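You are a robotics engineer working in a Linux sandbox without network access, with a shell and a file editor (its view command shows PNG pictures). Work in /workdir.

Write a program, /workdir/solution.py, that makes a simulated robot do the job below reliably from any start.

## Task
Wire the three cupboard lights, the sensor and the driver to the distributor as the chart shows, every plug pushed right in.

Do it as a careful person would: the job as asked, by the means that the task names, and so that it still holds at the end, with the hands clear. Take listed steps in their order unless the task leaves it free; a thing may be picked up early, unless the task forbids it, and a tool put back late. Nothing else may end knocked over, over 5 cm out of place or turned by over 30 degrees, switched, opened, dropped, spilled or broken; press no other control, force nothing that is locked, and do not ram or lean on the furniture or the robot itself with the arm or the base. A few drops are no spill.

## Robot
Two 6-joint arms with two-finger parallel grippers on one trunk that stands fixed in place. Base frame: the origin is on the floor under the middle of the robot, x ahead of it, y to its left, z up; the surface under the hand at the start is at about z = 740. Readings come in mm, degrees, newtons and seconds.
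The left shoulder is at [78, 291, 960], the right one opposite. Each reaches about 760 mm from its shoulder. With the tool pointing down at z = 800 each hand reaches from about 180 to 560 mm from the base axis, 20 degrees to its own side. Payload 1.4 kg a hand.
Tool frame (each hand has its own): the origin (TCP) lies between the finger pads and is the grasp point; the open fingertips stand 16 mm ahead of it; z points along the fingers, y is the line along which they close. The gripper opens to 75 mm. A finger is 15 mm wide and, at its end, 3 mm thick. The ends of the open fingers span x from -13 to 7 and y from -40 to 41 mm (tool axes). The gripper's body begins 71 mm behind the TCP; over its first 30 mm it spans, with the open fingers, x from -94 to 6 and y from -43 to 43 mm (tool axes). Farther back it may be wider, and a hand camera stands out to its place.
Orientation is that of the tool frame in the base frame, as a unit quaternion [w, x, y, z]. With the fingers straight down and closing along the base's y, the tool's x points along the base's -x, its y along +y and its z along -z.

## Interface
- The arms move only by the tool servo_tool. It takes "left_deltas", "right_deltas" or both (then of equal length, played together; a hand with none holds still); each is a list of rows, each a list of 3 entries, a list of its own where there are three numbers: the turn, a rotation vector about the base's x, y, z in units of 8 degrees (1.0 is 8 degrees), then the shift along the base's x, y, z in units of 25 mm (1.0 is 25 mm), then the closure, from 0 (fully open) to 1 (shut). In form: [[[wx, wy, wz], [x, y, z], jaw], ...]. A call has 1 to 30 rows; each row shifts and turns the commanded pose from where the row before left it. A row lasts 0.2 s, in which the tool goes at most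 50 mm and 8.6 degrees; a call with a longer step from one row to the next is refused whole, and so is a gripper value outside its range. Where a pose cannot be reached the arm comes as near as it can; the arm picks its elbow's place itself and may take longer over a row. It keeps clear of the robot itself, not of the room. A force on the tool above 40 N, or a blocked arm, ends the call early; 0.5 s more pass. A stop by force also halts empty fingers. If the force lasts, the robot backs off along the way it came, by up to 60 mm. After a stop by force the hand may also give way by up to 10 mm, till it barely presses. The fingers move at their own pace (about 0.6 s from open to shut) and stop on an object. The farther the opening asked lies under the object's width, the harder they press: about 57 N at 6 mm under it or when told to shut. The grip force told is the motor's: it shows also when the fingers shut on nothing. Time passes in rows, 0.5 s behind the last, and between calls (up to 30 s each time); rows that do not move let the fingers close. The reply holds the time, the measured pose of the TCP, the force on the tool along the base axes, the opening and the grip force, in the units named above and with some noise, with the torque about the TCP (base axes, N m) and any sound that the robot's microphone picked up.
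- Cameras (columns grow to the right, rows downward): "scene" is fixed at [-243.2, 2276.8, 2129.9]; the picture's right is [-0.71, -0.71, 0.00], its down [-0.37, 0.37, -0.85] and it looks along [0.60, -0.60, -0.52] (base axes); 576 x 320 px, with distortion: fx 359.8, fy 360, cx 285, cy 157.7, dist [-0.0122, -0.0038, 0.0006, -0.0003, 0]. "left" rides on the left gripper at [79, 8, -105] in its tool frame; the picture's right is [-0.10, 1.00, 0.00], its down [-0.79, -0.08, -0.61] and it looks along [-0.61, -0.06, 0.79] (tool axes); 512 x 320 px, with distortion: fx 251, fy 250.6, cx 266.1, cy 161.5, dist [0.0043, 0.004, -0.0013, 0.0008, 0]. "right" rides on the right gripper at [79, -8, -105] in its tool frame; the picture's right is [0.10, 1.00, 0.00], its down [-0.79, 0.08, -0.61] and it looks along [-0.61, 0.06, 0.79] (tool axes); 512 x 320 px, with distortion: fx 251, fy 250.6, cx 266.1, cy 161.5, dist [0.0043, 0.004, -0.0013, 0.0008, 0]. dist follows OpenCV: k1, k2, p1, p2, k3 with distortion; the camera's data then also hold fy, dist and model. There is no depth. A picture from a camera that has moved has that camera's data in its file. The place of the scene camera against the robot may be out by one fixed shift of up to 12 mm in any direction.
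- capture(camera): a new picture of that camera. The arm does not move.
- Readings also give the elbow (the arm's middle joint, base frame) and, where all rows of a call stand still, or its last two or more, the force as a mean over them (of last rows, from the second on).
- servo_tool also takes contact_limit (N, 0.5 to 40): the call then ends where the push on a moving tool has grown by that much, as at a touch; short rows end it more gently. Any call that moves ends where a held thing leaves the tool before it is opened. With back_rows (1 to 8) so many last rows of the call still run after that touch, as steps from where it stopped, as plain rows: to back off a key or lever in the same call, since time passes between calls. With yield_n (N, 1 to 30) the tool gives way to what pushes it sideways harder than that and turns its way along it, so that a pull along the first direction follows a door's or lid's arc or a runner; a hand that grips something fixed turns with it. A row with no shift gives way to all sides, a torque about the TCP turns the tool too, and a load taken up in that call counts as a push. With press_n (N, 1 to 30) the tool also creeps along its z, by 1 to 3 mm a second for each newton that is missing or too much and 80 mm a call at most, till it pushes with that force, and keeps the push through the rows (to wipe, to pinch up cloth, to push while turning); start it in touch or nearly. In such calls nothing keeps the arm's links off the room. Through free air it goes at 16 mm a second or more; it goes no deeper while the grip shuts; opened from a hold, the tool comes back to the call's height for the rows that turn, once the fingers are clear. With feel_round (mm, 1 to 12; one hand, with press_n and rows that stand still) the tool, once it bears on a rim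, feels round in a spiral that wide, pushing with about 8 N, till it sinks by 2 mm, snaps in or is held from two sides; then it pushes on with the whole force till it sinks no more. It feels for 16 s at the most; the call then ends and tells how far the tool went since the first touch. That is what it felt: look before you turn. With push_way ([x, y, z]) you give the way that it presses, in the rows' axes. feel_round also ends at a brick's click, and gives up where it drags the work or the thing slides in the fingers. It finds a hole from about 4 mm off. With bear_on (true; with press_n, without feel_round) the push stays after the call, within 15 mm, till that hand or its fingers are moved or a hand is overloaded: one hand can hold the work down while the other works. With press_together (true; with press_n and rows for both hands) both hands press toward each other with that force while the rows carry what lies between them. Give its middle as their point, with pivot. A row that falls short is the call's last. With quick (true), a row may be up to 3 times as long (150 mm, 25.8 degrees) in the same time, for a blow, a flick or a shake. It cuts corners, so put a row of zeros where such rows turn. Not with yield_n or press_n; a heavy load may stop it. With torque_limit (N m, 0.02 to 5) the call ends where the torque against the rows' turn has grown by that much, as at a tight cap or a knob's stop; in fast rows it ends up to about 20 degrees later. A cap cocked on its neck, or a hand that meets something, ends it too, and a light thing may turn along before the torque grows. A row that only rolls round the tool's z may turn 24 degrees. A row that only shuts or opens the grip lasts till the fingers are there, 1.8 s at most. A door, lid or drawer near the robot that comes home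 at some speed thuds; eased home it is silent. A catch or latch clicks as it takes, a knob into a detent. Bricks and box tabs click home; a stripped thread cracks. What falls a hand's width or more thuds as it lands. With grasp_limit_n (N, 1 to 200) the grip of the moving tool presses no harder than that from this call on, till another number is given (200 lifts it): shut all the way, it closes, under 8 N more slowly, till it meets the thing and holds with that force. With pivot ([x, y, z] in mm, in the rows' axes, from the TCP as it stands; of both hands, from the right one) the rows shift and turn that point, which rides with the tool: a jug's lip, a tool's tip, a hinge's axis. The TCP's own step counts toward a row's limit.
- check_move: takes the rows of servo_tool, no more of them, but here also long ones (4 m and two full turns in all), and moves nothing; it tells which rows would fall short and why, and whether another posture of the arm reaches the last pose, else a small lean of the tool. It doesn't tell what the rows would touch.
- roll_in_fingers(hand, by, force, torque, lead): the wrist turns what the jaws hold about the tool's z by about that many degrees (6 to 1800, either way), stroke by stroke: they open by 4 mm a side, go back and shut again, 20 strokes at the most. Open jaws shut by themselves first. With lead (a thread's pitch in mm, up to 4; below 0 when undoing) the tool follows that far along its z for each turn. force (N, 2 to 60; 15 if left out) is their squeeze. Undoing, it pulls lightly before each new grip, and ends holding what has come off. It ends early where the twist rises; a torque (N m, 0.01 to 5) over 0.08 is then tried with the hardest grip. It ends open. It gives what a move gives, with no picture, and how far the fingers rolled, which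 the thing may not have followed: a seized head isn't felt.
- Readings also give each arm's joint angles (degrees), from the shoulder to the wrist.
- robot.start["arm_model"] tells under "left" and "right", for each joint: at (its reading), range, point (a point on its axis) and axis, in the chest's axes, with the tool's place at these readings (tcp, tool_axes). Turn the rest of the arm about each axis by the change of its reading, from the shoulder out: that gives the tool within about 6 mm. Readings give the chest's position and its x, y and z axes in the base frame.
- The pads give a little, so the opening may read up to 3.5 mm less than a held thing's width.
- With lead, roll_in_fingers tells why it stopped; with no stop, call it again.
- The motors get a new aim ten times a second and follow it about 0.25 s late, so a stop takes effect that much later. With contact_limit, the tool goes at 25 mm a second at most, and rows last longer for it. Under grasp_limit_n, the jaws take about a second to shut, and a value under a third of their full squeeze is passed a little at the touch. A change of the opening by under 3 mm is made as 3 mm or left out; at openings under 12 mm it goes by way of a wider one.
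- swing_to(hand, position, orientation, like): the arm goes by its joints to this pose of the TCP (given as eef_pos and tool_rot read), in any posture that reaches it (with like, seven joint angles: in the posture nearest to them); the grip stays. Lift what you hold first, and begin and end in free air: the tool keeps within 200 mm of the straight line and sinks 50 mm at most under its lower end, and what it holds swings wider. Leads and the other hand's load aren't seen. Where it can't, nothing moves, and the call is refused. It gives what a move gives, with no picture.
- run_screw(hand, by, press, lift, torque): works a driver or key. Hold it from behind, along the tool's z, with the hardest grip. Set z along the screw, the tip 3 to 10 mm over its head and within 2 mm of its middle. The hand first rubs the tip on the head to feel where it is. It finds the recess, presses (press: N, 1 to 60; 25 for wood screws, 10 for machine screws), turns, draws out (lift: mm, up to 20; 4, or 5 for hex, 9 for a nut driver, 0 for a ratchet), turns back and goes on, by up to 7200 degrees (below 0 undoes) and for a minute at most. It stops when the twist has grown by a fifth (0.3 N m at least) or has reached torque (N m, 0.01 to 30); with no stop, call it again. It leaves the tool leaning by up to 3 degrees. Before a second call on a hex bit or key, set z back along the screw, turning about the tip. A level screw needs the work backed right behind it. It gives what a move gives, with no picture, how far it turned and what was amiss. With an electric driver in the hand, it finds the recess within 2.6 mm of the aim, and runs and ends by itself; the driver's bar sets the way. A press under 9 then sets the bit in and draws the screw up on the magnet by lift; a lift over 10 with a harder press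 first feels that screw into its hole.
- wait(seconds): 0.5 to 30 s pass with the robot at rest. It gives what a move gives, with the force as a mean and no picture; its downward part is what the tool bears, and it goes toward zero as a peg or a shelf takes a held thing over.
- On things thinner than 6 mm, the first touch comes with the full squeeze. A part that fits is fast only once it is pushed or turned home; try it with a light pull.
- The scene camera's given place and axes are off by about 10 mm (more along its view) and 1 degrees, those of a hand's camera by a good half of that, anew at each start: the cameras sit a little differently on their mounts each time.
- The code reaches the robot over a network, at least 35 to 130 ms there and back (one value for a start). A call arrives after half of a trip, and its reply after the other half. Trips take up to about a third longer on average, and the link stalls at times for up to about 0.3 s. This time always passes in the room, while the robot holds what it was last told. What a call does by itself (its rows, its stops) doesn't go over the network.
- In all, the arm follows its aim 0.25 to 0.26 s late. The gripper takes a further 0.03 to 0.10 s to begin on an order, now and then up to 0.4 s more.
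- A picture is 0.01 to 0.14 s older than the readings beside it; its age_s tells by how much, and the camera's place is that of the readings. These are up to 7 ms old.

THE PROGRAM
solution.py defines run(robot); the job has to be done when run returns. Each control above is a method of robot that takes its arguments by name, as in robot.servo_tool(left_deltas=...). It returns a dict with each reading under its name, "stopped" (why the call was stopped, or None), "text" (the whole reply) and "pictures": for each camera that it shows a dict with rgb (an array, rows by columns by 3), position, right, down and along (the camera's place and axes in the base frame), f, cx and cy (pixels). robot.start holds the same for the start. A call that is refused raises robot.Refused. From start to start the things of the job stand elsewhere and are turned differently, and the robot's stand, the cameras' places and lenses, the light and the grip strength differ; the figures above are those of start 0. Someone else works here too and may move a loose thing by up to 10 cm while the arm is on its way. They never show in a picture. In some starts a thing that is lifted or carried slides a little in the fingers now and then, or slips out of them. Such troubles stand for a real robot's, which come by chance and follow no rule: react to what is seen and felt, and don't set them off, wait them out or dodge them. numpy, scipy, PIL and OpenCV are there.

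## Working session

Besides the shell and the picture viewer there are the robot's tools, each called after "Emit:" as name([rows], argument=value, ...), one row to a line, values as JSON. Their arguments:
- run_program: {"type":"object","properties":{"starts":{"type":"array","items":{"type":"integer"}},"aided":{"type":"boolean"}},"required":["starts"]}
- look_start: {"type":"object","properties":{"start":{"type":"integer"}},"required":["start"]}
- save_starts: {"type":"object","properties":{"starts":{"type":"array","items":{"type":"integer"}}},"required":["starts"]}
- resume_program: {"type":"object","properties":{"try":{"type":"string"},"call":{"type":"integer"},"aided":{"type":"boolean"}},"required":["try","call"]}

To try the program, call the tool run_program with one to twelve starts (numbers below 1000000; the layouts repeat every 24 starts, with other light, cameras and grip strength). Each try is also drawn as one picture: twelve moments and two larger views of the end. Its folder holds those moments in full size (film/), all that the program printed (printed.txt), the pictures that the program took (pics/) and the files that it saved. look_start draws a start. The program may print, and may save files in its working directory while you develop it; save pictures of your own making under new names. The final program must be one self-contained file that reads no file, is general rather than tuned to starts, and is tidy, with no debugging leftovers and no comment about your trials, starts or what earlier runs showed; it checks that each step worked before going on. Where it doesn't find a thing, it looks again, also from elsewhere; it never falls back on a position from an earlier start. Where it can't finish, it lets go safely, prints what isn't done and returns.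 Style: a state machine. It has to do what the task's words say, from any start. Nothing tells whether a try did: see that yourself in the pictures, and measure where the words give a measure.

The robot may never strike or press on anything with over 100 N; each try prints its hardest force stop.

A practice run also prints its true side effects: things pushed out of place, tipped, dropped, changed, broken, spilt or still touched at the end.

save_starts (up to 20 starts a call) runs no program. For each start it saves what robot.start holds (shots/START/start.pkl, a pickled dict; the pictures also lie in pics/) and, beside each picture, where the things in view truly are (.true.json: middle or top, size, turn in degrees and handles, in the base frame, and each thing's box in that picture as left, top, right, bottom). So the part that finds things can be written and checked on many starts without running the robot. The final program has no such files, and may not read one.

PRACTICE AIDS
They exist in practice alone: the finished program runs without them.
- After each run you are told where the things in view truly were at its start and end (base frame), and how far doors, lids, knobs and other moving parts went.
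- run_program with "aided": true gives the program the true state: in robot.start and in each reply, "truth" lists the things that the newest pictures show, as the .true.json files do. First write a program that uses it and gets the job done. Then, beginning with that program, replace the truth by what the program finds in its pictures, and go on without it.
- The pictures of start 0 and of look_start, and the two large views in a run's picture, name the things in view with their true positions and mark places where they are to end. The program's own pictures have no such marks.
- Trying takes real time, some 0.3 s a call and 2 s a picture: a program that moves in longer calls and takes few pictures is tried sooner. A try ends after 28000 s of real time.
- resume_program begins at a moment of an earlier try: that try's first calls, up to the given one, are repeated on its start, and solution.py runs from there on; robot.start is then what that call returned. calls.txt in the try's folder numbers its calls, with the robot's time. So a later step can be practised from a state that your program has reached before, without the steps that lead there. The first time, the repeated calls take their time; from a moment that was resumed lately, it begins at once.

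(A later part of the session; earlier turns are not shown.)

```bash
cd /workdir; cat src/d_motion.py; cat src/g_leads.py
```

```text
# ----------------------------------------------------------------------------------------------------------------
# Motion: straight paths, and the joints' friction taken out by feed-forward and by closing the loop
# ----------------------------------------------------------------------------------------------------------------

FRICTION = vec(0.22, 0.65, 0.52, 0.45, 0.36, 0.33)
STICKINESS = vec(0.12, 0.17, 0.28, 0.22, 0.13, 0.15)
STIFFNESS = vec(80.0, 80.0, 80.0, 10.0, 10.0, 10.0)  # N m per radian
MOST_LAG = np.degrees(1.0 / STIFFNESS) + FRICTION  # a nudge leans on what it may touch with 1 N m at the most
MOST_ROWS, ROW_TURN, ELBOW_TURN = 30, 7.0, 3.0
CRUISE = TABLE + 90.0
SNAG = 14.0  # N
GAZE = vec(-0.39, 0.0, 0.92)  # in the tool frame: where the camera sees past the fingers


class Trouble(Exception):
    """A step did not work out."""


class Rig:
    """Moves the arms and takes their pictures."""

    def __init__(self, robot):
        self.robot = robot
        self.arms = [Arm(robot.start, hand) for hand in HANDS]
        self.parked, self.heard = set(), ""

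    @staticmethod
    def rows_between(arm, start, end, shift, angle):
        """How many rows of so long a shift or so wide an angle lead from one posture to another."""
        (a, a_tool), (b, b_tool) = arm.chain.forward(start)[:2], arm.chain.forward(end)[:2]
        return max(norm(b - a) / shift, math.degrees(norm(rotvec_of(b_tool @ a_tool.T))) / angle, 1e-6)

    def play(self, arm, aims, **limits):
        """Commands these motor angles, one to a row. Returns why the rows ended early, if they did."""
        steps = zip(np.vstack([arm.aim, aims]), aims)
        aims = [q for a, b in steps for q in np.linspace(a, b, 2 + int(self.rows_between(arm, a, b, 46.0, 8.2)))[1:]]
        for first in range(0, len(aims), MOST_ROWS):
            part = np.vstack([arm.aim, aims[first:first + MOST_ROWS]])
            poses = [arm.chain.forward(q)[:2] for q in part]
            rows = [[(np.degrees(rotvec_of(tool @ rot.T)) / 8.0).tolist(), ((tcp - at) / 25.0).tolist(), arm.jaw]
                    for (at, rot), (tcp, tool) in zip(poses, poses[1:])]
            try:
                reply = self.robot.servo_tool(**{arm.hand + "_deltas": rows}, **limits)
            except self.robot.Refused as refusal:
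                raise Trouble(f"a move was refused: {refusal}") from refusal
            arm.aim = part[-1]
            for each in self.arms:
                each.read(reply)
            self.heard += str(reply.get("heard") or "")
            stopped = reply["stopped"] or ("out of reach" if "out of reach" in reply["text"] else None)
            if stopped and "the measured one" in stopped:
                arm.aim = arm.q.copy()
            elif stopped:
                line = np.vstack([np.linspace(a, b, 20) for a, b in zip(part, part[1:])])
                arm.aim = line[norm(line - arm.q, 1).argmin()]
            if stopped:
                return stopped
        return None

    def path(self, arm, poses, speed):
        """Motor angles, a row apart, that lead on straight lines by way of these poses of the tool to the last one."""
        knots, rows = [arm.q], [0.0]
        for number, (tcp, tool) in enumerate(poses, 1):
            start, (goal, miss) = knots[-1], arm.solve(tcp, tool)
            if miss > (3.0 if number == len(poses) else 30.0):
                raise Trouble(f"the {arm.hand} hand cannot reach {np.round(tcp).tolist()}")
            origin = arm.true_pose(start)[0]
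            for part in np.linspace(0, 1, 2 + int(norm(tcp - origin) / 25 + np.abs(goal - start).max() / 12))[1:]:
                q = start + part * (goal - start)
                at, rot = origin + part * (tcp - origin), arm.true_pose(q)[1]
                straight, miss = arm.solve(at, rot, q)
                if arm.evasion(straight).any():
                    straight, miss = arm.solve(at + arm.evasion(straight), rot, q)
                knots.append(straight if miss < 1.0 else q)
                stretch = abs(min(knots[-1][2], SLOW_ELBOW) - min(knots[-2][2], SLOW_ELBOW))
                rows.append(rows[-1] + max(self.rows_between(arm, *knots[-2:], speed, ROW_TURN), stretch / ELBOW_TURN))
        pace = np.cumsum([0.5] + [1.0] * math.ceil(rows[-1] - 1.3) + [0.55, 0.25])
        return np.transpose([np.interp(pace / pace[-1] * rows[-1], rows, joint) for joint in np.transpose(knots)])

    def follow(self, arm, path, **limits):
        """Plays a path with each joint's aim ahead of it by that joint's friction."""
        way, aims = np.clip((arm.aim - arm.q) / FRICTION, -1, 1), []
        for before, q in zip(np.vstack([arm.q, path]), path):
            way = np.clip(way + (q - before) / 0.06, -1, 1)
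            aims.append(q + FRICTION * way)
        stopped = self.play(arm, aims, **limits)
        if not stopped:
            drift = arm.aim - arm.q - FRICTION * way
            arm.aim = arm.aim - drift * (0.2 if np.abs(drift).max() < 1.2 else 1.0)
        return stopped

    def move(self, arm, *poses, speed=38.0):
        """Goes through these poses of the tool, in free air."""
        stopped = self.follow(arm, self.path(arm, poses, speed))
        if stopped:
            raise Trouble(f"the {arm.hand} arm was stopped: {stopped}")

    def tow(self, arm, *poses, speed):
        """Goes through these poses among the leads, and back the way it came if one of them holds the hand."""
        path, done, halts = self.path(arm, poses, speed), 0, 0
        places = np.array([arm.true_pose(q)[0] for q in path])
        while self.follow(arm, path[done:], contact_limit=SNAG):
            reached = (norm(places - arm.true_pose()[0], 1) + 0.3 * norm(path - arm.q, 1)).argmin()
            done, halts = reached, halts + 1 if reached <= done + 1 else 1
            note("   halt", done, len(path), arm.force)  #DBG
            if halts > 1:
                self.follow(arm, path[done::-1], contact_limit=SNAG)
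                raise Trouble(f"a lead holds the {arm.hand} hand back")

    def settle(self, arm, tcp, tool, tolerance, axes, tip=FINGERTIP, nudges=10):
        """Nudges the joints that promise most until a point of the tool is in place, along the given axes."""
        scale = np.diag(1.0 / vec(tolerance)) @ axes.T
        for attempt in range(nudges + 1):
            at, rot = arm.true_pose()
            points, joints = arm.chain.forward(arm.q)[2:]
            error = vec(scale @ (tcp + tool @ tip - at - rot @ tip), np.degrees(rotvec_of(tool @ rot.T)) / 2.5)
            note("   settle", attempt, error.round(1))  #DBG
            if norm(error) < 1.0 + 0.06 * attempt or attempt == nudges:
                return norm(error) < 2.0
            effect = np.vstack([scale @ np.radians(np.cross(joints, at + rot @ tip - points)).T, joints.T / 2.5])
            plans = []
            for used in itertools.product((0.0, 1.0), repeat=6):
                part = effect * used
                step = np.linalg.solve(part.T @ part + 0.05 * np.eye(6), part.T @ error)
                plans.append((3.0 * norm(error - part @ step) ** 2 + norm(part * STICKINESS) ** 2, step))
            step = min(plans[1:], key=lambda plan: plan[0])[1]
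            way, lag = np.sign(step) * (np.abs(step) > 0.01), arm.aim - arm.q
            lag = np.where(way, way * np.maximum(0.8 * FRICTION, way * lag), np.clip(lag, -FRICTION / 2, FRICTION / 2))
            aim = arm.q + step + np.clip(lag, -MOST_LAG, MOST_LAG)
            if self.play(arm, np.linspace(arm.aim, aim, 3 + int(np.abs(step).max()))[1:]):
                return False

    def loaded(self, arm, tool, tip, force):
        """The motor angles that hold a point of the tool where it is, in these axes and against this force."""
        at, rot = arm.true_pose()
        q = arm.solve(at + (rot - tool) @ tip, tool, arm.q)[0]
        at, rot, points, axes = arm.chain.forward(q)
        return q + np.degrees(np.cross(axes, (at + rot @ tip - points) / 1000.0) @ force / STIFFNESS)

    def ramp(self, arm, *aims, pace=2.5):
        """Leads the motors' aims evenly through these angles, by so many degrees a row at the most."""
        rows = [arm.aim]
        for aim in aims:
            rows += list(np.linspace(rows[-1], aim, 2 + int(np.abs(aim - rows[-1]).max() / pace))[1:])
        return self.play(arm, rows[1:])

    def grip(self, arm, gap):
        """Opens or shuts the fingers where they are."""
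        arm.set_gap(gap)
        self.play(arm, [arm.aim] * 3)

    def squeeze(self, arm, force):
        self.play(arm, [arm.aim] * 2, grasp_limit_n=force)

    def travel(self, arm, tcp, tool):
        """Goes to a pose by way of the cruising height."""
        at, rot = arm.true_pose()
        over = vec(tcp[:2], max(tcp[2], CRUISE))
        way = [(vec(at[:2], CRUISE), rot)] if at[2] < CRUISE - 10.0 else []
        self.parked.discard(arm)
        self.move(arm, *way, (over, tool))
        if tcp[2] < CRUISE:
            self.move(arm, (tcp, tool), speed=20.0)

    def park(self, arm):
        if arm not in self.parked:
            self.travel(arm, vec(230.0, 430.0 * arm.side, 1000.0), tool_axes(30.0 * arm.side))
            self.parked.add(arm)

    def reach(self, arm, tcp, tool):
        """Goes to a pose after the other arm has made room."""
        self.park(self.arms[1 - self.arms.index(arm)])
        self.travel(arm, tcp, tool)

    def look(self, arm):
        picture = self.robot.capture(camera=arm.hand)["pictures"][arm.hand]
        arm.read_picture(picture)
        return View(picture, arm)

    def behold(self, arms, point, heading, tilt, distance):
        """A view of a point from as near to this direction as one of the arms gets, or None."""
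        options = []
        for swing, lean, (rank, arm) in itertools.product((0, -20, 20, -45, 45), (0, 12, -10, 25, 40), enumerate(arms)):
            tool = tool_axes(heading + swing, tilt + lean)
            tcp = point - tool @ (arm.eye + distance * GAZE)
            options.append((math.hypot(swing, lean) / 20.0 + 0.4 * rank, arm, tcp, tool))
        best, least = None, math.inf
        for cost, arm, tcp, tool in sorted(options, key=lambda option: option[0]):
            if cost < least and tcp[2] > BOX_TOP + 25.0:
                cost += max(arm.strain(tcp, tool) - 1.0, 0.0)
                best, least = ((arm, tcp, tool), cost) if cost < least else (best, least)
        if best:
            self.reach(*best)
        return best and self.look(best[0])
# ----------------------------------------------------------------------------------------------------------------
# Plugs and leads on the table. A plug's frame: the middle of its body, x along the pin
# ----------------------------------------------------------------------------------------------------------------

COLOURS = WHITE, BLACK, RED = ("white", "black", "red")
HALF_LENGTH, HALF_WIDTH, TAIL, CABLE_RADIUS = 13.0, 6.5, 10.0, 1.75
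PIN = {WHITE: 10.0, BLACK: 15.0, RED: 10.0}
CABLE = {WHITE: 430.0, BLACK: 265.0, RED: 245.0}  # from tail to tail, or to the driver
STRIDES, LAYERS, LAYER = 72, 17, 3.0  # a white cable is traced in so many strides, through so many layers of 3 mm
STRIDE, LOWEST = CABLE[WHITE] / STRIDES, TABLE + 2.0
# The ways in which a cable may bend in one stride, as tangents sideways and upward.
BENDS = np.array([(0.0, 0.0)] + [size * level(angle)[:2] for size in (0.1, 0.27, 0.53) for angle in range(0, 360, 45)])
GREEN = np.float32([-0.2, 1.0, -0.8])
TABLE_FRONT, TABLE_RIGHT, TABLE_LEFT = -248.0, -440.0, 505.0
BODY = np.array(list(itertools.product((-HALF_LENGTH, HALF_LENGTH), *[(-HALF_WIDTH, HALF_WIDTH)] * 2)))


class Plug:
    """A plug and how it lies; fit tells how clearly it was seen, and surety how clearly which end has the pin."""

    def __init__(self, colour, centre, axes, fit=0.0, surety=0.0):
        self.colour, self.centre, self.axes, self.fit, self.surety = colour, vec(centre), axes, fit, surety

    def reversed(self):
        return Plug(self.colour, self.centre, self.axes * [-1, -1, 1], self.fit, -self.surety)

    @property
    def heading(self):
        return heading_of(self.axes[:, 0])

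    def place(self, along, left=0.0, up=0.0):
        return self.centre + np.stack(np.broadcast_arrays(along, left, up), -1) @ self.axes.T
    def __repr__(self):  #DBG
        return f"<{self.colour} {self.centre.round(1)} h{self.heading:.0f} f{self.fit:.2f} s{self.surety:.2f}>"  #DBG


def on_table(local, margin=0.0):
    """Whether these places, in the board's frame, lie on the free part of the table."""
    ahead, left = local[..., 0], local[..., 1]
    plate = (ahead > PLATE[0] - margin) & (left > PLATE[1] - margin) & (left < PLATE[2] + margin)
    return ((ahead > TABLE_FRONT + margin) & (ahead < BACK_WALL - margin) & (left > TABLE_RIGHT + margin)
            & (left < TABLE_LEFT - margin) & ~plate)


def relief_of(view, board):
    """Each pixel's colour against that of the table around it, and for each paint how far to trust the pixel."""
    colour = np.log(blur(view.rgb.astype(np.float32), 0.6) + 3.0)
    small = cv2.resize(colour, None, fx=0.25, fy=0.25, interpolation=cv2.INTER_AREA)
    pixels = 4.0 * np.indices(small.shape[:2])[::-1].reshape(2, -1).T + 1.5

    def free(height, margin):
        places = view.on_plane(pixels, UP * (TABLE + height))
        inside = on_table(board.local(places), margin) & ((places - view.eye) @ view.axes[:, 2] > 0)
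        return inside.reshape(small.shape[:2]).astype(np.float32)

    table = free(0.0, 3.0) * shrink(view.open_mask(), 4)[2::4, 2::4]
    if table.sum() < 30:
        return np.zeros_like(colour), 0.0
    ground = np.broadcast_to(np.median(small[table > 0], 0), small.shape)
    for spread, sigma in ((0.3, 8.0), (0.16, 4.0), (0.12, 3.0)):
        apart = small - ground
        weight = table * np.exp(-(apart ** 2).mean(2) / spread ** 2 - ((apart @ GREEN) / 0.1) ** 2)
        ground = (blur(small * weight[..., None], sigma) + 0.02 * ground) / (blur(weight, sigma) + 0.02)[..., None]
    low, high = free(0.0, 0.0), free(2 * HALF_WIDTH + 1.0, 0.0)
    ground, trust = [cv2.resize(image, view.rgb.shape[1::-1], interpolation=cv2.INTER_LINEAR)
                     for image in (ground, np.dstack([np.maximum(low, high), low, np.maximum(low, high)]))]
    return colour - ground, trust


def redness(relief):
    return np.clip((relief[..., 0] - relief[..., 1:].mean(2) - 0.3) / 0.7, 0.0, 1.0)


def greyness(relief):
    """1 for what is neither red nor as green as the table. A shadow stays green, which tells it from a black plug."""
    return np.clip(-blur(relief @ GREEN, 0.6) / 0.17, -0.2, 1.1) * np.clip(1.0 - 3.0 * redness(relief), 0.0, 1.0)


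def paints(view, board):
    """How white, black and red each pixel is against the table around it, in three channels of about 0 to 1."""
    relief, trust = relief_of(view, board)
    light, red, grey = relief.mean(2), redness(relief), greyness(relief)
    dark = np.clip((-light - 0.1) / 0.3, 0.0, 1.0)
    white = (1.0 - dark) * (0.4 * grey + 0.6 * np.clip(light / 0.45, -0.2, 1.1) * (red < 0.2))
    black = 0.75 * grey * dark + 0.3 * np.clip((-light - 0.3) / 0.6, 0.0, 1.0) * (red < 0.2)
    return bridged(np.float32(np.dstack([white, black, red]) * (0.4 + 0.6 * trust)))


def bridged(paint):
    """The paints with each of them carried on under the cables of other colours that lie across it."""
    own = np.maximum(paint, 0.0)
    cover = np.clip(cv2.dilate(own.sum(2, keepdims=True) - own, disc(1)) / 0.5, 0.0, 1.0)
    return paint + cover * (cv2.morphologyEx(paint, cv2.MORPH_CLOSE, disc(6)) - paint)


def before_plate(view, board, paint):
    """The paints with what lies before the plate's grey front judged against that front, where it faces the camera."""
    if board.local(view.eye)[0] > PLATE[0] - 10.0:
        return paint
    light = blur(view.log.mean(2), 0.6)
    front = Grid(board.place(PLATE[0], PLATE[2], PLATE_TOP), -UP, -board.axes[:, 1], (20, int(PLATE[2] - PLATE[1])))
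    shades, seen = view.sample(front.points(), light)
    ground = np.ma.median(np.ma.array(shades, mask=~seen), 1, keepdims=True).filled(0.0)
    for spread in (0.3, 0.2, 0.15):
        weight = seen * np.exp(-((shades - ground) / spread) ** 2)
        total, weight = ndimage.gaussian_filter1d([shades * weight, weight], 20.0)
        ground = np.float32((total + 0.02 * ground) / (weight + 0.02))
    places = view.on_plane(np.indices(light.shape)[::-1].reshape(2, -1).T, front.origin, board.axes[:, 0])
    rows, columns = [each.reshape(light.shape) for each in front.cell(places)]
    light -= lookup(ground, columns, rows)
    red = paint[..., 2]
    own = np.dstack([np.clip(light / 0.5, 0.0, 1.0), np.clip((-light - 0.08) / 0.35, 0.0, 1.0) * (red < 0.2), red])
    rays = ((places - view.eye) @ board.axes[:, :2]).reshape(light.shape + (2,))
    share = np.clip(np.minimum(rows, PLATE_TOP - TABLE + 1.0 - rows), 0.0, 1.0)
    share *= (columns > 0) * (columns < front.shape[1]) * np.clip((rays[..., 0] / norm(rays, 2) - 0.5) / 0.25, 0.0, 1.0)
    return np.float32(paint + share[..., None] * (own - paint))


def plug_fit(view, image, centres, axes, margin):
    """How well plugs in these poses fit one channel of a view's paints, and what share of each one is in view."""
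    eye = np.einsum("nij,ni->nj", axes, view.eye - centres)

    def shade(points):
        values, seen = view.sample(centres[:, None] + np.einsum("nij,pj->npi", axes, points), image)
        return values, seen.astype(np.float32)

    def step(points, normal):
        (inner, seen), (outer, seen_too) = shade(points - margin * normal), shade(points + margin * normal)
        return ((inner - outer) * seen * seen_too).sum(1) / np.maximum((seen * seen_too).sum(1), 0.5 * len(points))

    top, seen = shade(np.array([(x, y, HALF_WIDTH) for x in np.linspace(-10, 10, 5) for y in (-4, 0, 4)]))
    top = np.minimum(top, 1.0)
    mean = (top * seen).sum(1) / np.maximum(seen.sum(1), 1.0)
    fit = solid = 0.4 * mean + 0.6 * np.sort(np.where(seen > 0, top, mean[:, None]), 1)[:, :7].mean(1)
    for axis, sign in itertools.product((0, 1), (-1, 1)):
        normal, half = sign * np.eye(3)[axis], BODY[-1, axis]
        spots = np.linspace(-11, 11, 7) if axis else (-5.0, -3.5, 3.5, 5.0)
        edge = half * normal + np.outer(spots, np.eye(3)[1 - axis])
        shown = np.clip((eye @ normal - half) / np.maximum(eye[:, 2], 1.0) * HALF_WIDTH / margin, 0.0, 1.0)
        upper, lower = step(edge + HALF_WIDTH * UP, normal), step(edge - (HALF_WIDTH - 1.0) * UP, normal)
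        fit = fit + (0.4 if axis else 0.3) * (np.maximum(upper, -0.1) + shown * np.maximum(lower, 0.0))
    return fit * np.clip(0.4 + 1.1 * solid, 0.4, 1.0), seen.mean(1)


def tail_fit(view, image, plug):
    """How clearly a view shows a tail with a cable behind this plug: from about -1 (none) to 1."""
    eye = (view.eye - plug.centre) @ plug.axes

    def shade(along, left, up):
        values, seen = view.sample(plug.place(along, left, up), image)
        hidden = along + (eye[0] - along) * (HALF_WIDTH - up) / (eye[2] - up) > -HALF_LENGTH - 1.5
        return (np.clip(values / 0.8, 0.0, 1.0) - 0.5) * (seen & ~(hidden & (eye[0] > along)))

    flanks = shade(np.array([-15.5, -18.0, -20.5]), np.array([[-2.3], [2.3]]), 1.0).mean()
    swing, bend, run = np.meshgrid(np.arange(-24, 25, 6), np.arange(-2.4, 2.5, 0.4), np.arange(2, 40, 4), indexing="ij")
    arcs = -HALF_LENGTH - TAIL - 4.0 * np.exp(1j * np.radians(swing + bend * run)).cumsum(2)
    cable = np.average(shade(arcs.real, arcs.imag, np.maximum(-0.2 * run, -4.5)), 2, 50.0 - run).max()
    return 0.8 * flanks + 1.2 * cable


class Scan:
    """What some views of the table show of the plugs and leads."""

    def __init__(self, views, board):
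        self.views, self.board = views, board
        self.paints = {view: before_plate(view, board, paints(view, board)) for view in views}

    def picture(self, grid):
        """The paints on a raster, and how well each cell is seen."""
        return mosaic(self.views, grid.points(), self.paints.get)

    def litter(self):
        grid = self.board.plan(0.0, TABLE_LEFT, TABLE + 3.0, (130, 475), 2.0)
        return grid, np.clip(self.picture(grid)[0].max(2) - 0.25, 0.0, 1.0)

    def clutter(self, points):
        """How much of any paint lies at these places of the table, as a mean."""
        grid, litter = self.litter
        return lookup(litter, *grid.cell(points)[::-1]).mean()

    def witnesses(self, colour, point):
        """The views that see a point best, each with its weight and its paint of a colour."""
        rated = [(view.sample(point)[1] * (view.eye[2] - TABLE) / norm(view.eye - point) ** 2, view)
                 for view in self.views]
        return [(quality ** 2, view, np.ascontiguousarray(self.paints[view][..., COLOURS.index(colour)]))
                for quality, view in sorted(rated, key=lambda pair: -pair[0])[:3] if quality > 0]

    def fits(self, colour, centres, axes, margin):
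        total, weights = np.zeros(len(centres)), 1e-30
        for weight, view, image in self.witnesses(colour, centres.mean(0)):
            fit, share = plug_fit(view, image, centres, axes, margin)
            weight *= share.mean() ** 4 + 1e-3
            total, weights = total + weight * fit, weights + weight
        return total / weights

    def tail(self, plug):
        """How clearly the views show a tail with a cable behind this plug, or 0 if none of them can tell."""
        witnesses = self.witnesses(plug.colour, plug.place(-HALF_LENGTH))
        return (sum(weight * tail_fit(view, image, plug) for weight, view, image in witnesses)
                / (1e-30 + sum(weight for weight, _, _ in witnesses)))

    def orient(self, plug):
        """The plug, turned round if the cable is seen at its other end."""
        plug.surety = self.tail(plug) - self.tail(plug.reversed())
        return plug if plug.surety > 0 else plug.reversed()

    def search(self, plug, reach, step, turns, margin):
        """The best of the poses around that of a plug."""
        shifts = np.arange(-reach, reach + 0.01, step)
        centres = plug.place(*np.meshgrid(shifts, shifts)).reshape(-1, 3)
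        axes = np.array([frame(plug.heading + angle) for angle in turns])
        centres, axes = np.repeat(centres, len(axes), 0), np.tile(axes, (len(centres), 1, 1))
        fits = self.fits(plug.colour, centres, axes, margin)
        return Plug(plug.colour, centres[fits.argmax()], axes[fits.argmax()], fits.max())

    def sharpen(self, plug):
        plug = self.search(plug, 3.0, 1.0, np.arange(-12, 13, 4), 1.6)
        return self.search(plug, 1.0, 0.5, np.arange(-3, 4, 1.5), 1.2)

    def plugs(self, colour, around=None, reach=None):
        """All that may be plugs of a colour, the clearest first."""
        if around is None:
            grid = self.board.plan(60, TABLE_LEFT, TABLE + 11.0, (215, 630), 1.5)
        else:
            grid = Grid(vec(around[:2] + reach, TABLE + 11.0), (-1, 0, 0), (0, -1, 0), (int(reach / 0.75),) * 2, 1.5)
        (picture, quality), places, found = self.picture(grid), grid.points(), []
        inside = on_table(self.board.local(places), -4.0) & (quality > 0.2)
        solid = cv2.morphologyEx(np.clip(picture[..., COLOURS.index(colour)], 0, 1) * inside, cv2.MORPH_OPEN, disc(2))
        while len(found) < 24 and (heaps := blur(solid, 4.0)).max() > 0.12:
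            peak = Plug(colour, vec(places.reshape(-1, 3)[heaps.argmax(), :2], TABLE + HALF_WIDTH), np.eye(3))
            found.append(self.sharpen(self.search(peak, 7.5, 2.5, np.arange(0, 180, 15), 2.4)))
            body = np.abs((places - found[-1].centre) @ found[-1].axes[:, :2]) < BODY[-1, :2] + 3.0
            solid[body.all(2) | (norm(places[..., :2] - peak.centre[:2], 2) < 8.5)] = 0.0
        distinct = []
        for plug in sorted(found, key=lambda each: -each.fit):
            local = self.board.local(plug.centre)
            margin = 2.0 if local[0] < 15.0 else 30.0
            if on_table(local, margin) and not any(overlap(plug, other) for other in distinct):
                distinct.append(self.orient(plug))
        return distinct

    def gaps(self, colour):
        """A raster of the table, and how much each cell lacks of a colour's paint: from 0 to 1."""
        grid = self.board.plan(20.0, TABLE_LEFT, TABLE + 3.0, (290, 945))
        picture, quality = self.picture(grid)
        paint = blur(picture[..., COLOURS.index(colour)], 0.7)
        return grid, np.where(quality > 0.2, 1.0 - np.clip(paint / 0.7, 0.0, 1.0), 0.6).astype(np.float32)

    def cable(self, plug, reach):
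        """Places near a plug where its cable is clearly seen, each as a plug that lies there along the cable."""
        grid, gaps = self.gaps(plug.colour)
        ways = np.exp(1j * np.radians(np.arange(0.0, 180.0, 10.0)))
        cells = np.argwhere(gaps < 0.4) @ [1.0, 1j]
        if plug.colour == WHITE:
            strides = itertools.islice(self.trace(plug), 3, math.ceil((reach - TAIL) / STRIDE), 4)
            cells = np.array([complex(*grid.cell(places[costs.argmin()])) for places, _, costs in strides])
        strips = cells[:, None, None, None] + ways[:, None, None] * (np.arange(-9.0, 10.0, 3.0) + [[-6j], [0j], [6j]])
        shades = lookup(gaps, strips.imag, strips.real).mean(3)
        clarity = shades[..., ::2].min(2) - shades[..., 1]
        spots = []
        for k in (-clarity.max(1)).argsort():
            centre, way = vec(grid.place(cells[k].real, cells[k].imag)[:2], plug.centre[2]), ways[clarity[k].argmax()]
            if clarity[k].max() > 0.4 and all(norm(spot.centre - centre) > 14.0 for spot in spots):
                heading = heading_of(way.real * grid.down + way.imag * grid.right)
                spots.append(Plug(plug.colour, centre, frame(heading), clarity[k].max()))
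        note("   cable", [(self.board.local(s.centre)[:2].round().tolist(), round(s.heading), round(float(s.fit), 1)) for s in spots])  #DBG
        return [spot for spot in spots if 32.0 < norm(spot.centre - plug.centre) < reach]

    def voids(self):
        """A raster, and how much its cells lack of white paint in each layer; the one above them lacks all of it."""
        grid = self.board.plan(20.0, TABLE_LEFT, LOWEST, (193, 630), 1.5)
        whites = {view: np.clip(blur(paint[..., 0], 0.7) / 0.7, 0, 1)[..., None] for view, paint in self.paints.items()}
        layers = (mosaic(self.views, grid.points() + k * LAYER * UP, whites.get, 2.0) for k in range(LAYERS))
        lacks = [np.where(quality > 0.2, 1.0 - white[..., 0], 0.6) for white, quality in layers]
        return grid, np.float32(np.vstack(lacks + [np.ones(grid.shape)]))

    def toll(self, points):
        """What it costs a white cable to pass these points: for the paint that is not there, and for their height."""
        (grid, lacks), height = self.voids, points[..., 2] - LOWEST
        (rows, columns), depth = grid.cell(points), grid.shape[0]
        rows = np.clip(rows, 0, depth - 1) + depth * np.clip(np.round(height / LAYER), 0, LAYERS)
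        return 2.5 * lookup(lacks, columns, rows) ** 2 + 0.003 * height

    def trace(self, plug):
        """Yields, stride by stride, the places, directions and costs of the best lines that leave a white plug."""
        places, ways, costs = plug.place([-HALF_LENGTH - TAIL]), -plug.axes[:, :1].T, np.zeros(1)
        for _ in range(STRIDES + 1):
            yield places, ways, costs
            side = np.cross(UP, ways)
            side /= norm(side, 1)[:, None] + 1e-6
            ways = ways[:, None] + BENDS @ np.stack([side, np.cross(ways, side)], 1)
            ways[..., 2] = np.maximum(ways[..., 2], (LOWEST - places[:, 2:]) / STRIDE)
            ways /= norm(ways, 2)[..., None]
            middles, places = [places[:, None] + part * STRIDE * ways for part in (0.5, 1.0)]
            costs = costs[:, None] + 6.0 * (BENDS ** 2).sum(1) + self.toll(middles) + self.toll(places)
            best = np.unravel_index(costs.argsort(None)[:12000], costs.shape)
            places, ways, costs = places[best], ways[best], costs[best]
            keep = np.union1d(firsts(places / 2.7, ways / 0.18)[:1500], firsts(places / 7.0, ways / 0.5)[:600])
            places, ways, costs = places[keep], ways[keep], costs[keep]

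    def misfits(self, plugs):
        """For each two of these white plugs, how badly a white cable of the right length fits between their tails."""
        traces = [list(itertools.islice(self.trace(plug), 0, None, STRIDES // 6)) for plug in plugs]
        return [min(map(meeting, one, other[::-1])) for one, other in itertools.combinations(traces, 2)]


def firsts(places, ways):
    """The indices, in order, of those lines that are the first with their rounded place and direction."""
    cells = np.round(np.c_[places, ways]) @ [1.0, 1e3, 1e6, 1e9, 1e11, 1e13]
    return np.sort(np.unique(cells, return_index=True)[1])


def meeting(lines, others):
    """The least cost at which one of some lines meets one of the others head on."""
    apart = cdist(np.c_[lines[0] / 3.0, 4.0 * lines[1]], np.c_[others[0] / 3.0, -4.0 * others[1]], "sqeuclidean")
    return (lines[2][:, None] + apart + others[2]).min()


def overlap(plug, other):
    axis, other_axis = [each.place(np.linspace(-11, 11, 6)) for each in (plug, other)]
    return norm(axis[:, None, :2] - other_axis[:, :2], 2).min() < 8.0
```

```bash
cd /workdir; cat dev/hooks.py; cat dev/dry.py; cat dev/t72.py; ls runs | tail -20
```

```text
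# ---- development hooks ----
import pickle as _pk, time as _tm, traceback as _tb, glob as _gl, os as _os
_LOG = []; _CALLS = []; _T = [0.0]; _T0 = [0.0]; _LIMIT = 1800; _RESUME_AS = None
def note(*a):
    _LOG.append(f"[{len(_CALLS)} {_T[0]:.0f}s] " + " ".join(str(x) for x in a))
    if a[0] == "==" and _JOB and _JOB[0].wiring: _SNAPS.append((len(_CALLS), a[1], _freeze(_JOB[0])))
import io as _io
_SNAPS = []
def _long(m): return m if len(m) > 15 else vec(m[:14], 0, 0, m[14], 0, 0)
def _freeze(job):
    class P(_pk.Pickler):
        def persistent_id(s, o):
            if isinstance(o, type) and globals().get(o.__name__) is o: return ("class", o.__name__)
            if isinstance(o, View): return ("view", o.call, o.arm.hand)
            if isinstance(o, Arm): return ("arm", o.hand)
            if isinstance(o, Scan): return ("scan", [(v.call, v.arm.hand) for v in o.views])
            if isinstance(o, Hold): return ("hold", o.along, tuple(o))
            if o is job.rig: return ("rig",)
    f = _io.BytesIO(); P(f).dump(job.__dict__)
    return dict(job=f.getvalue(), arms={a.hand: _pk.dumps({k: x for k, x in a.__dict__.items() if k != "chain"}) for a in job.arms}, parked=[a.hand for a in job.rig.parked], board=(job.board.origin, job.board.heading))
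def _thaw(rec, folder, n, name=None):
    """the job as it was at the beginning of a state in an earlier try"""
    n, name, snap = next(x for x in _pk.load(open(f"{folder}/snaps.pkl", "rb")) if x[0] == n and name in (None, x[1]))
    job = Job(rec); arms = {a.hand: a for a in job.arms}; first = {v.arm.hand: v for v in job.views}
    for h, a in arms.items(): a.__dict__.update(_pk.loads(snap["arms"][h])); a.model = _long(a.model)
    job.rig.parked = {arms[h] for h in snap["parked"]}; old = _pk.load(open(f"{folder}/views.pkl", "rb"))["views"]
    _CALLS[:] = rec._old[:n]; _T[0] = _T0[0] = [c[2]["t"] for c in _CALLS if not isinstance(c[2], str) and "t" in c[2]][-1]
    for k in old:
        if k <= n:
            v = _OLD[k] = _VIEWS[k] = View.__new__(View); v.__dict__.update(old[k]); v.arm = arms[v.__dict__.pop("hand")]; v.rgb = v.log = v._open = None
    def view(k, hand):
        if not k: return first[hand]
        v = _VIEWS[k]; v.rgb = cv2.imread(_CALLS[k - 1][2]["pictures"][hand]["file"])[:, :, ::-1].copy(); v.log = np.log(v.rgb.astype(np.float32) + 10); return v
    holds = {h.along: h for h in (*BODY_HOLDS, END_TO_END)}
    class U(_pk.Unpickler):
        def persistent_load(s, p):
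            return {"class": lambda: globals()[p[1]], "view": lambda: view(*p[1:]), "arm": lambda: arms[p[1]], "rig": lambda: job.rig, "hold": lambda: Hold(*p[2]) if len(p) > 2 else holds.get(p[1], BY_THE_CABLE._replace(along=p[1])),
                    "scan": lambda: Scan([view(*k) for k in p[1]], Board(*snap["board"]))}[p[0]]()
    job.__dict__.update(U(_io.BytesIO(snap["job"])).load())
    job.views = []
    for end in job.wiring.ends: end.__dict__ = {**End(end.colour).__dict__, **end.__dict__}
    for end in job.wiring.ends: end.failures = end.failures if isinstance(end.failures, list) else []
    for end in job.wiring.ends: end.failed_at = end.plug.centre if end.failed_at is None and end.plug else end.failed_at
    return job, name
def _history(folder):
    """start and calls of an earlier try, each picture with the name of its file"""
    start, calls = _pk.load(open(f"{folder}/calls.pkl", "rb"))
    files = sorted([f for f in _gl.glob(f"{folder}/pics/*.png") if not _os.path.basename(f).startswith("000_")], key=lambda f: int(_os.path.basename(f).split("_")[0]))
    own = [p for c in calls if not isinstance(c[2], str) for p in c[2]["pictures"].values() if "file" not in p]
    for p, f in zip(own, files[len(files) - len(own):]):
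        p["file"] = f
    return start, calls
class _End(BaseException):
    pass
class _Rec:
    def __init__(s, r, resume=None):
        s._r = r; s._old = []
        s.Refused = r.Refused if r else type("Refused", (Exception,), {})
        if resume:
            s.start, s._old = _history(resume[0]); s._old = s._old[:resume[1]]
        else:
            s.start = r.start
    def __getattr__(s, n):
        def f(**k):
            if len(_CALLS) < len(s._old):
                name, kw, c = s._old[len(_CALLS)]
                if name != n or set(kw) != set(k):
                    note("DIVERGED", name, list(kw), n, list(k)); print(_LOG[-1]); raise _End()
                _CALLS.append((name, kw, c))
                if isinstance(c, str): raise s.Refused(c)
                _T0[0] = c.get("t", _T0[0])
                r = dict(c); r["pictures"] = {h: dict(p, rgb=cv2.imread(p["file"])[:, :, ::-1].copy()) for h, p in c["pictures"].items()}
            elif s._r is None or _T[0] > _T0[0] + _LIMIT:
                raise _End()
            else:
                try:
                    r = getattr(s._r, n)(**k)
                except s._r.Refused as e:
                    _CALLS.append((n, k, str(e))); raise
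                c = dict(r); c["pictures"] = {h: {a: b for a, b in p.items() if a != "rgb"} for h, p in r.get("pictures", {}).items()}
                _CALLS.append((n, k, c))
            _T[0] = r.get("t", _T[0])
            if r.get("stopped"): note("  stopped:", r["stopped"][:110])
            return r
        return f
import weakref as _wr, resource as _rs
_VIEWS = _wr.WeakValueDictionary(); _JOB = []; _OLD = {}; _META = {}
def _meta(v): return dict({n: x for n, x in v.__dict__.items() if n not in ("rgb", "log", "_open", "arm")}, hand=v.arm.hand)
def _view_del(v):
    if _META is not None and v.__dict__.get("call") and "arm" in v.__dict__: _META[v.call] = _meta(v)
View.__del__ = _view_del
_vi = View.__init__
def _view_init(self, *a):
    _vi(self, *a); self.call = len(_CALLS); _VIEWS[len(_CALLS)] = self
View.__init__ = _view_init
_ji = Job.__init__
def _job_init(self, *a):
    _JOB.append(self); _ji(self, *a)
Job.__init__ = _job_init
def _dump_views(path):
    job = _JOB[0]
    _pk.dump(dict(board=job.board and (job.board.origin, job.board.heading), arms={a.hand: dict(model=a.model, eye=a.eye, hand_margin=a.hand_margin) for a in job.arms},
                  views=dict(sorted({**_META, **{k: _meta(v) for k, v in list(_VIEWS.items()) if k}}.items()))), open(path, "wb"))
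_run = run
def run(robot):
    np.set_printoptions(precision=2, suppress=True, linewidth=220)
    global _RESUME
    def apart(r):
        c = _pk.load(open(f"{r[0]}/calls.pkl", "rb"))[1][r[1] - 1][2]
        d = robot.start
        if "t" in c: return sum(norm(vec(c[h + "_eef_pos"]) - d[h + "_eef_pos"]) for h in HANDS) if "t" in d else 1e9
        return min([norm(vec(p["position"]) - d["pictures"][h]["position"]) for h, p in c["pictures"].items() if h in d.get("pictures", {})] + [1e9])
    _RESUME = min(_RESUME, key=apart) if _RESUME and robot.start.get("t", 1) > 0 else None
    rec = _Rec(robot, _RESUME)
    try:
        if _RESUME:
            job, name = _thaw(rec, *_RESUME); job.run(State[_RESUME_AS or name])
        else:
            _run(rec)
    except _End:
        note("TIME LIMIT"); print("dev time limit")
    except Exception:
        note(_tb.format_exc()); print(_tb.format_exc()[-600:])
    note("cpu", _tm.process_time(), "peak MB", _rs.getrusage(_rs.RUSAGE_SELF).ru_maxrss // 1024); _dump_views("views.pkl"); _pk.dump(_SNAPS, open("snaps.pkl", "wb"))
    _pk.dump((dict(rec.start), _CALLS), open("calls.pkl", "wb")); open("log.txt", "w").write("\n".join(_LOG) + "\n")
"""dry.py run n : thaws a snapshot with the current code and runs until the first call"""
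import sys,types; sys.path.insert(0,'/workdir/dev'); import build
m=types.ModuleType('sol'); exec(compile(build.source(),'cur','exec'),m.__dict__)
d='/workdir/runs/'+sys.argv[1]; n=int(sys.argv[2]); rec=m._Rec(None,(d,n)); job,name=m._thaw(rec,d,n,(sys.argv+[None])[3])
try: job.run(m.State[name])
except m._End: pass
print('\n'.join(m._LOG))
"""the program's own tracer on the test set"""
import os; os.environ['OMP_NUM_THREADS']=os.environ['OPENBLAS_NUM_THREADS']='1'
exec(open('/workdir/dev/t69.py').read())
np.set_printoptions(precision=0,suppress=True,linewidth=200); R=[]; t=time.time()
for name,board,c,belief in cases():
    C=np.zeros((6,6,1)); C[np.triu_indices(6,1)]=np.array(scan_of(board,c).misfits(plugs_of(board,c)))[:,None]; C+=C.transpose(1,0,2)
    R.append((name,c['call'],C,belief,[e[0] for e in c['ends']],[t for t,_ in c['circuits']]))
T=np.array([[C.min(2)[p] for p in b] for _,_,C,b,*_ in R]); print(len(R),round((time.time()-t)/len(R),1),'true',np.percentile(T,[10,50,75,90,95]))
for W in (50,70):
    M=margins(R,W); print('  W',W,np.percentile(M,[10,25,50]),[(R[k][0][-3:],round(M[k])) for k in M.argsort()[:9]],flush=True)
045_start237
046_start239
047_start253
048_start229
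049_start253
050_start253
051_start253
052_start253
053_start256
053_start257
053_start258
053_start259
053_start260
053_start261
053_start262
053_start263
053_start264
053_start265
053_start277
053_start467
```

```bash
cd /workdir; grep -v settle runs/053_start467/log.txt | grep -n -B8 -A3 "TROUBLE" | cut -c1-220 | head -90; cat dev/t66.py | head -60
```

```text
132-[269 471s] == CHOOSE
133-[269 471s] margin 85.43682631249682 [69.  9. 69. 69. 66. 69. 10. 49. 66. 69. 69. 66. 69. 66. 20.]
134-[269 471s]    cable [([-173.0, 153.0], -146, 1.0), ([-171.0, 177.0], -146, 1.0), ([-152.0, 271.0], -136, 1.0), ([-182.0, 106.0], -146, 1.0), ([-176.0, 129.0], -146, 1.0), ([-166.0, 201.0], -156, 0.9), ([-153.0, 247.0
135-[269 471s] plan white [-143.  383.] 38 to -48.0 left cost 9.9 z [ 0.57 -0.45 -0.69]  PICK along -3 roll 0.0 goal ([-204.0, 319.0], 18)
136-[269 471s] == INSPECT
137-[269 471s] inspect []
138-[269 471s] inspect []
139-[269 471s] inspect []
140:[269 471s] TROUBLE INSPECT the white plug is not where it was
141-[269 471s] == RECOVER
142-[271 482s] == SCAN
143-[285 502s] scan white 4 [([-196.0, -87.0], -142, 2.1, 1.4), ([-104.0, 307.0], 46, 1.6, 0.7), ([-33.0, 272.0], 54, 1.5, 0.4), ([-142.0, 383.0], 38, 1.5, 1.0)]
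--
152-[301 525s] == CHOOSE
153-[301 525s] margin 85.43682631249682 [69.  8. 70. 70. 66. 69. 10. 49. 66. 70. 70. 66. 69. 66. 20.]
154-[301 525s]    cable [([-176.0, 128.0], -146, 1.0), ([-174.0, 152.0], -146, 1.0), ([-181.0, 105.0], -146, 1.0), ([-171.0, 176.0], -146, 1.0), ([-159.0, 222.0], -156, 1.0), ([-153.0, 270.0], -136, 1.0), ([-154.0, 246.0
155-[301 525s] plan white [-144.  382.] 37 to -48.0 left cost 6.5 z [ 0.   -0.74 -0.67]  DRAW along 0 roll 0.0 goal ([-176.0, 386.0], 37)
156-[301 525s] == INSPECT
157-[301 525s] inspect []
158-[301 525s] inspect []
159-[301 525s] inspect []
160:[301 525s] TROUBLE INSPECT the white plug is not where it was
161-[301 525s] == RECOVER
162-[303 536s] == SCAN
163-[317 556s] scan white 4 [([-196.0, -87.0], -142, 2.1, 1.3), ([-104.0, 307.0], 48, 1.6, 0.7), ([-33.0, 271.0], 58, 1.5, 0.4), ([-142.0, 383.0], 37, 1.5, 1.0)]
--
255-[499 896s] scan red 1 [([-58.0, -151.0], 16, 1.7, 1.1)]
256-[499 896s] == CHOOSE
257-[499 896s] margin 85.43682631249683 [69.  8. 70. 70. 66. 69. 10. 49. 66. 70. 70. 66. 69. 66. 20.]
258-[499 896s] plan white [-34. 272.] 58 to 213.0 right cost 8.0 z [ 0.59 -0.28 -0.75]  PICK along -3 roll 0.0 goal ([-75.0, 235.0], 38)
259-[499 896s] == INSPECT
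260-[499 896s] inspect []
261-[499 896s] inspect []
262-[499 896s] inspect []
263:[499 896s] TROUBLE INSPECT the white plug is not where it was
264-[499 896s] == RECOVER
265-[501 903s] == SCAN
266-[515 923s] scan white 2 [([-106.0, 308.0], 49, 1.6, 0.7), ([-34.0, 272.0], 56, 1.5, 0.3)]
--
269-[515 923s] == CHOOSE
270-[515 923s] margin 85.43682631249683 [69.  8. 70. 70. 66. 69. 10. 49. 66. 70. 70. 66. 69. 66. 20.]
271-[515 923s]    cable [([-139.0, 209.0], -146, 1.0), ([-144.0, 187.0], -146, 1.0), ([-136.0, 225.0], -146, 1.0), ([-116.0, 119.0], -76, 1.0), ([-129.0, 243.0], -166, 0.9), ([-100.0, 111.0], -66, 0.9), ([-121.0, 257.0],
272-[515 923s] plan black [-58. 334.] 8 to 139.0 right cost 6.2 z [ 0.67  0.18 -0.72]  PICK along -7 roll 0.0 goal ([-46.0, 139.0], -42)
273-[515 923s] == INSPECT
274-[515 923s] inspect []
275-[515 923s] inspect []
276-[515 923s] inspect []
277:[515 923s] TROUBLE INSPECT the black plug is not where it was
278-[515 923s] == RECOVER
279-[517 932s] == SCAN
280-[533 953s] scan white 2 [([-33.0, 273.0], 56, 1.5, 0.5), ([-106.0, 308.0], 51, 1.4, 0.6), ([-7.0, -242.0], -135, 1.0, 0.2)]
--
309-[594 1080s] == CHOOSE
310-[594 1080s] margin 85.43682631249683 [69.  8. 70. 70. 66. 69. 10. 49. 66. 70. 70. 66. 69. 66. 20.]
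311-[594 1080s]    cable [([-7.0, 191.0], -136, 0.9), ([-13.0, 239.0], -116, 0.9), ([-10.0, 167.0], -146, 0.8), ([-40.0, 105.0], 174, 0.7), ([-7.0, 215.0], -126, 0.7), ([-13.0, 143.0], -156, 0.5)]
312-[594 1080s] plan white [-32. 273.] 59 to 213.0 right cost 10.7 z [ 0.5  -0.21 -0.84]  PICK along -7 roll 0.0 goal ([-92.0, 213.0], 59)
313-[594 1080s] == INSPECT
314-[594 1080s] inspect []
315-[594 1080s] inspect []
316-[594 1080s] inspect []
317:[594 1080s] TROUBLE INSPECT the white plug is not where it was
318-[594 1080s] == RECOVER
319-[596 1088s] == SCAN
320-[612 1108s] scan white 2 [([-33.0, 272.0], 58, 1.4, 0.6), ([-117.0, 311.0], 34, 1.4, 0.6)]
--
386-[708 1295s]   push 10.0 [6.55 1.62 1.02] [-4.8 10.1  1.6] 
387-[708 1295s]   shove 19
388-[709 1300s]   push 10.0 [6.77 1.7  1.07] [-7.3  8.5  0.3] 
389-[709 1300s]   shove 22
390-[710 1305s]   push 10.0 [6.68 1.79 1.02] [-3.8 10.4  1.3] 
391-[710 1305s]   shove 25
392-[713 1312s]   eased [ 8.44  4.35 -3.04] [-3.4  0.6 -1.4] 11.9 
393-[714 1314s]   pull 0.0 [-11.94  -4.21  -2.95] [ 6.2  2.5 -0.6]
394:[714 1314s] TROUBLE INSERT the plug does not go home
395-[714 1314s] == RECOVER
396-[720 1330s] == SCAN
397-[734 1351s] scan white 2 [([-84.0, 180.0], -44, 1.7, 1.2), ([-113.0, 335.0], 46, 1.6, 1.0)]
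--
433-[788 1448s] scan red 1 [([-58.0, -152.0], 9, 1.6, 1.5)]
434-[788 1448s] == CHOOSE
435-[788 1448s] margin inf [69.  8. 70. 70. 66. 69. 10. 49. 66. 70. 70. 66. 69. 66. 20.]
436-[788 1448s] plan white [-113.  335.] 48 to 297.0 right cost 7.8 z [ 0.67  0.   -0.74]  PICK along -7 roll 24 goal None
437-[788 1448s] == INSPECT
438-[788 1448s] inspect []
439-[788 1448s] inspect []
440-[788 1448s] inspect []
441:[788 1448s] TROUBLE INSPECT the white plug is not where it was
442-[788 1448s] == RECOVER
443-[790 1460s] == SCAN
444-[806 1482s] scan white 1 [([-114.0, 334.0], 46, 1.6, 0.8)]
exec(open('/workdir/dev/lr.py').read())
import glob
def pairings(items):
    if not items: yield []
    for k in range(1,len(items)):
        for rest in pairings(items[1:k]+items[k+1:]): yield [(items[0],items[k])]+rest
def cached(name):
    b,scans=pickle.load(open(f'/workdir/dev/cache/{name}.pkl','rb')); return Board(*b),scans
def scan_of(board,c):
    S=Scan.__new__(Scan); S.board=board; S.views=[]; S.paints={}
    for d in c['views']:
        v=View.__new__(View); v.__dict__.update(eye=d['eye'],axes=d['axes'],lens=d['lens'],dist=d['dist'])
        v._open=np.unpackbits(d['mask']).reshape(320,512).astype('f4'); v.log=v._open; S.views.append(v); S.paints[v]=(cv2.imdecode(d['paint'],1).astype('f4')-25)/200
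    return S
def plugs_of(board,c):
    return [seat(board,WHITE,s) if s is not None else Plug(WHITE,*p) if ok else None for s,ok,p in c['ends']]
P=dict(sharp=2.0,step=1.5,dz=3.0,top=50.0,rings=(6,15,28),gain=1.0,power=1.0,bend=22.0,high=0.006,keep=1500,coarse=600)
P.update(json.loads(os.environ.get('P','{}')))
def volume(S,colour=WHITE):
    k=COLOURS.index(colour); imgs={v:np.clip(blur(np.ascontiguousarray(S.paints[v][...,k]),0.7)/0.7,0,1)[...,None] for v in S.views}
    class W:
        def __init__(s,v): s.v=v; s.eye=v.eye
    grid=S.board.plan(20.0,TABLE_LEFT,TABLE+2.0,(int(290/P['step']),int(945/P['step'])),P['step']); pts=grid.points().astype('f4'); L=[]
    for h in np.arange(0,P['top'],P['dz']):
        total,weights,best=0.0,1e-12,0.0; q=pts+np.float32(h*UP)
        for v in S.views:
            val,seen=v.sample(q,imgs[v][...,0]); off=v.eye-q; quality=seen*np.maximum(200*off[...,2]/(off**2).sum(-1),0); w=quality**P['sharp']
            total,weights,best=total+val*w,weights+w,np.maximum(best,quality)
        L.append(np.where(best>0.2,1-total/weights,0.6))
    return grid,P['gain']*np.float32(L+[np.ones_like(L[0])])**P['power']
def trace3(vol,start,way,length,paths=False):
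    """start and way in mm in the raster's frame (row, column, height)"""
    count=round(length/6.0); step=length/count
    b=np.r_[0,np.outer(P['rings'],np.exp(2j*np.pi*np.arange(8)/8)).ravel()]; turn,lift=b.real,b.imag
    price=(turn**2+lift**2)/P['bend']**2; turn,lift=np.tan(np.radians(turn)),np.tan(np.radians(lift))
    ends,ways,costs=np.float32([start]),np.float32([way]),np.zeros(1,'f4'); H=[]; nz,nr,nc=vol.shape; flat=vol.reshape(-1,nc)
    def lack(p): return lookup(flat,p[:,1]/P['step'],np.clip(p[:,0]/P['step'],0,nr-1)+nr*np.clip(np.round(p[:,2]/P['dz']),0,nz-1))
    for i in range(count):
        side=np.cross(UP,ways); side/=norm(side,1)[:,None]+1e-6; up=np.cross(ways,side)
        new=ways[:,None]+turn[:,None]*side[:,None]+lift[:,None]*up[:,None]
        new[...,2]=np.maximum(new[...,2],-ends[:,None,2]/step); new/=norm(new,2)[...,None]
        mid,ends=[(ends[:,None]+new*part*step).reshape(-1,3) for part in (0.5,1.0)]
        costs=(costs[:,None]+price).ravel()+lack(mid)+lack(ends)+P['high']*ends[:,2]; ways=new.reshape(-1,3)
        order=costs.argsort()[:12000]
        def first(a,b,c,n):
            cells=np.round(np.c_[ends[order]/[a,a,b],ways[order]/c])@[1,1e3,1e6,1e8,1e10,1e12]
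            return order[np.sort(np.unique(cells,return_index=True)[1])[:n]]
        keep=np.union1d(first(2.5,3.0,0.18,P['keep']),first(6,9.0,0.5,P['coarse'])) if P['coarse'] else first(2.5,3.0,0.18,P['keep'])
        ends,ways,costs=ends[keep],ways[keep],costs[keep]
        if paths: H.append((ends,keep//len(turn)))
    return ends,ways,costs,H
def tail3(grid,plug):
    a,b=[vec(*np.multiply(grid.cell(q),grid.step),max(q[2]-grid.origin[2],0)) for q in (plug.place(-HALF_LENGTH-TAIL-k) for k in (0.,1.))]
    return a,b-a
def misfits3(grid,vol,plugs,rows=None,paths=False):
    T=[tail3(grid,p) for p in plugs]; C=np.full((len(T),len(T)),np.nan); Pa={}
    for k in rows if rows is not None else range(len(T)):
        ends,ways,costs,H=trace3(vol,*T[k],CABLE[WHITE],paths)
        for j,(t,w) in enumerate(T):
            miss=ends-t; along=miss@w; c=costs+(along/4)**2+((miss**2).sum(1)-along**2)/3**2+(np.degrees(np.arccos(np.clip(-ways@w,-1,1)))/15)**2
```

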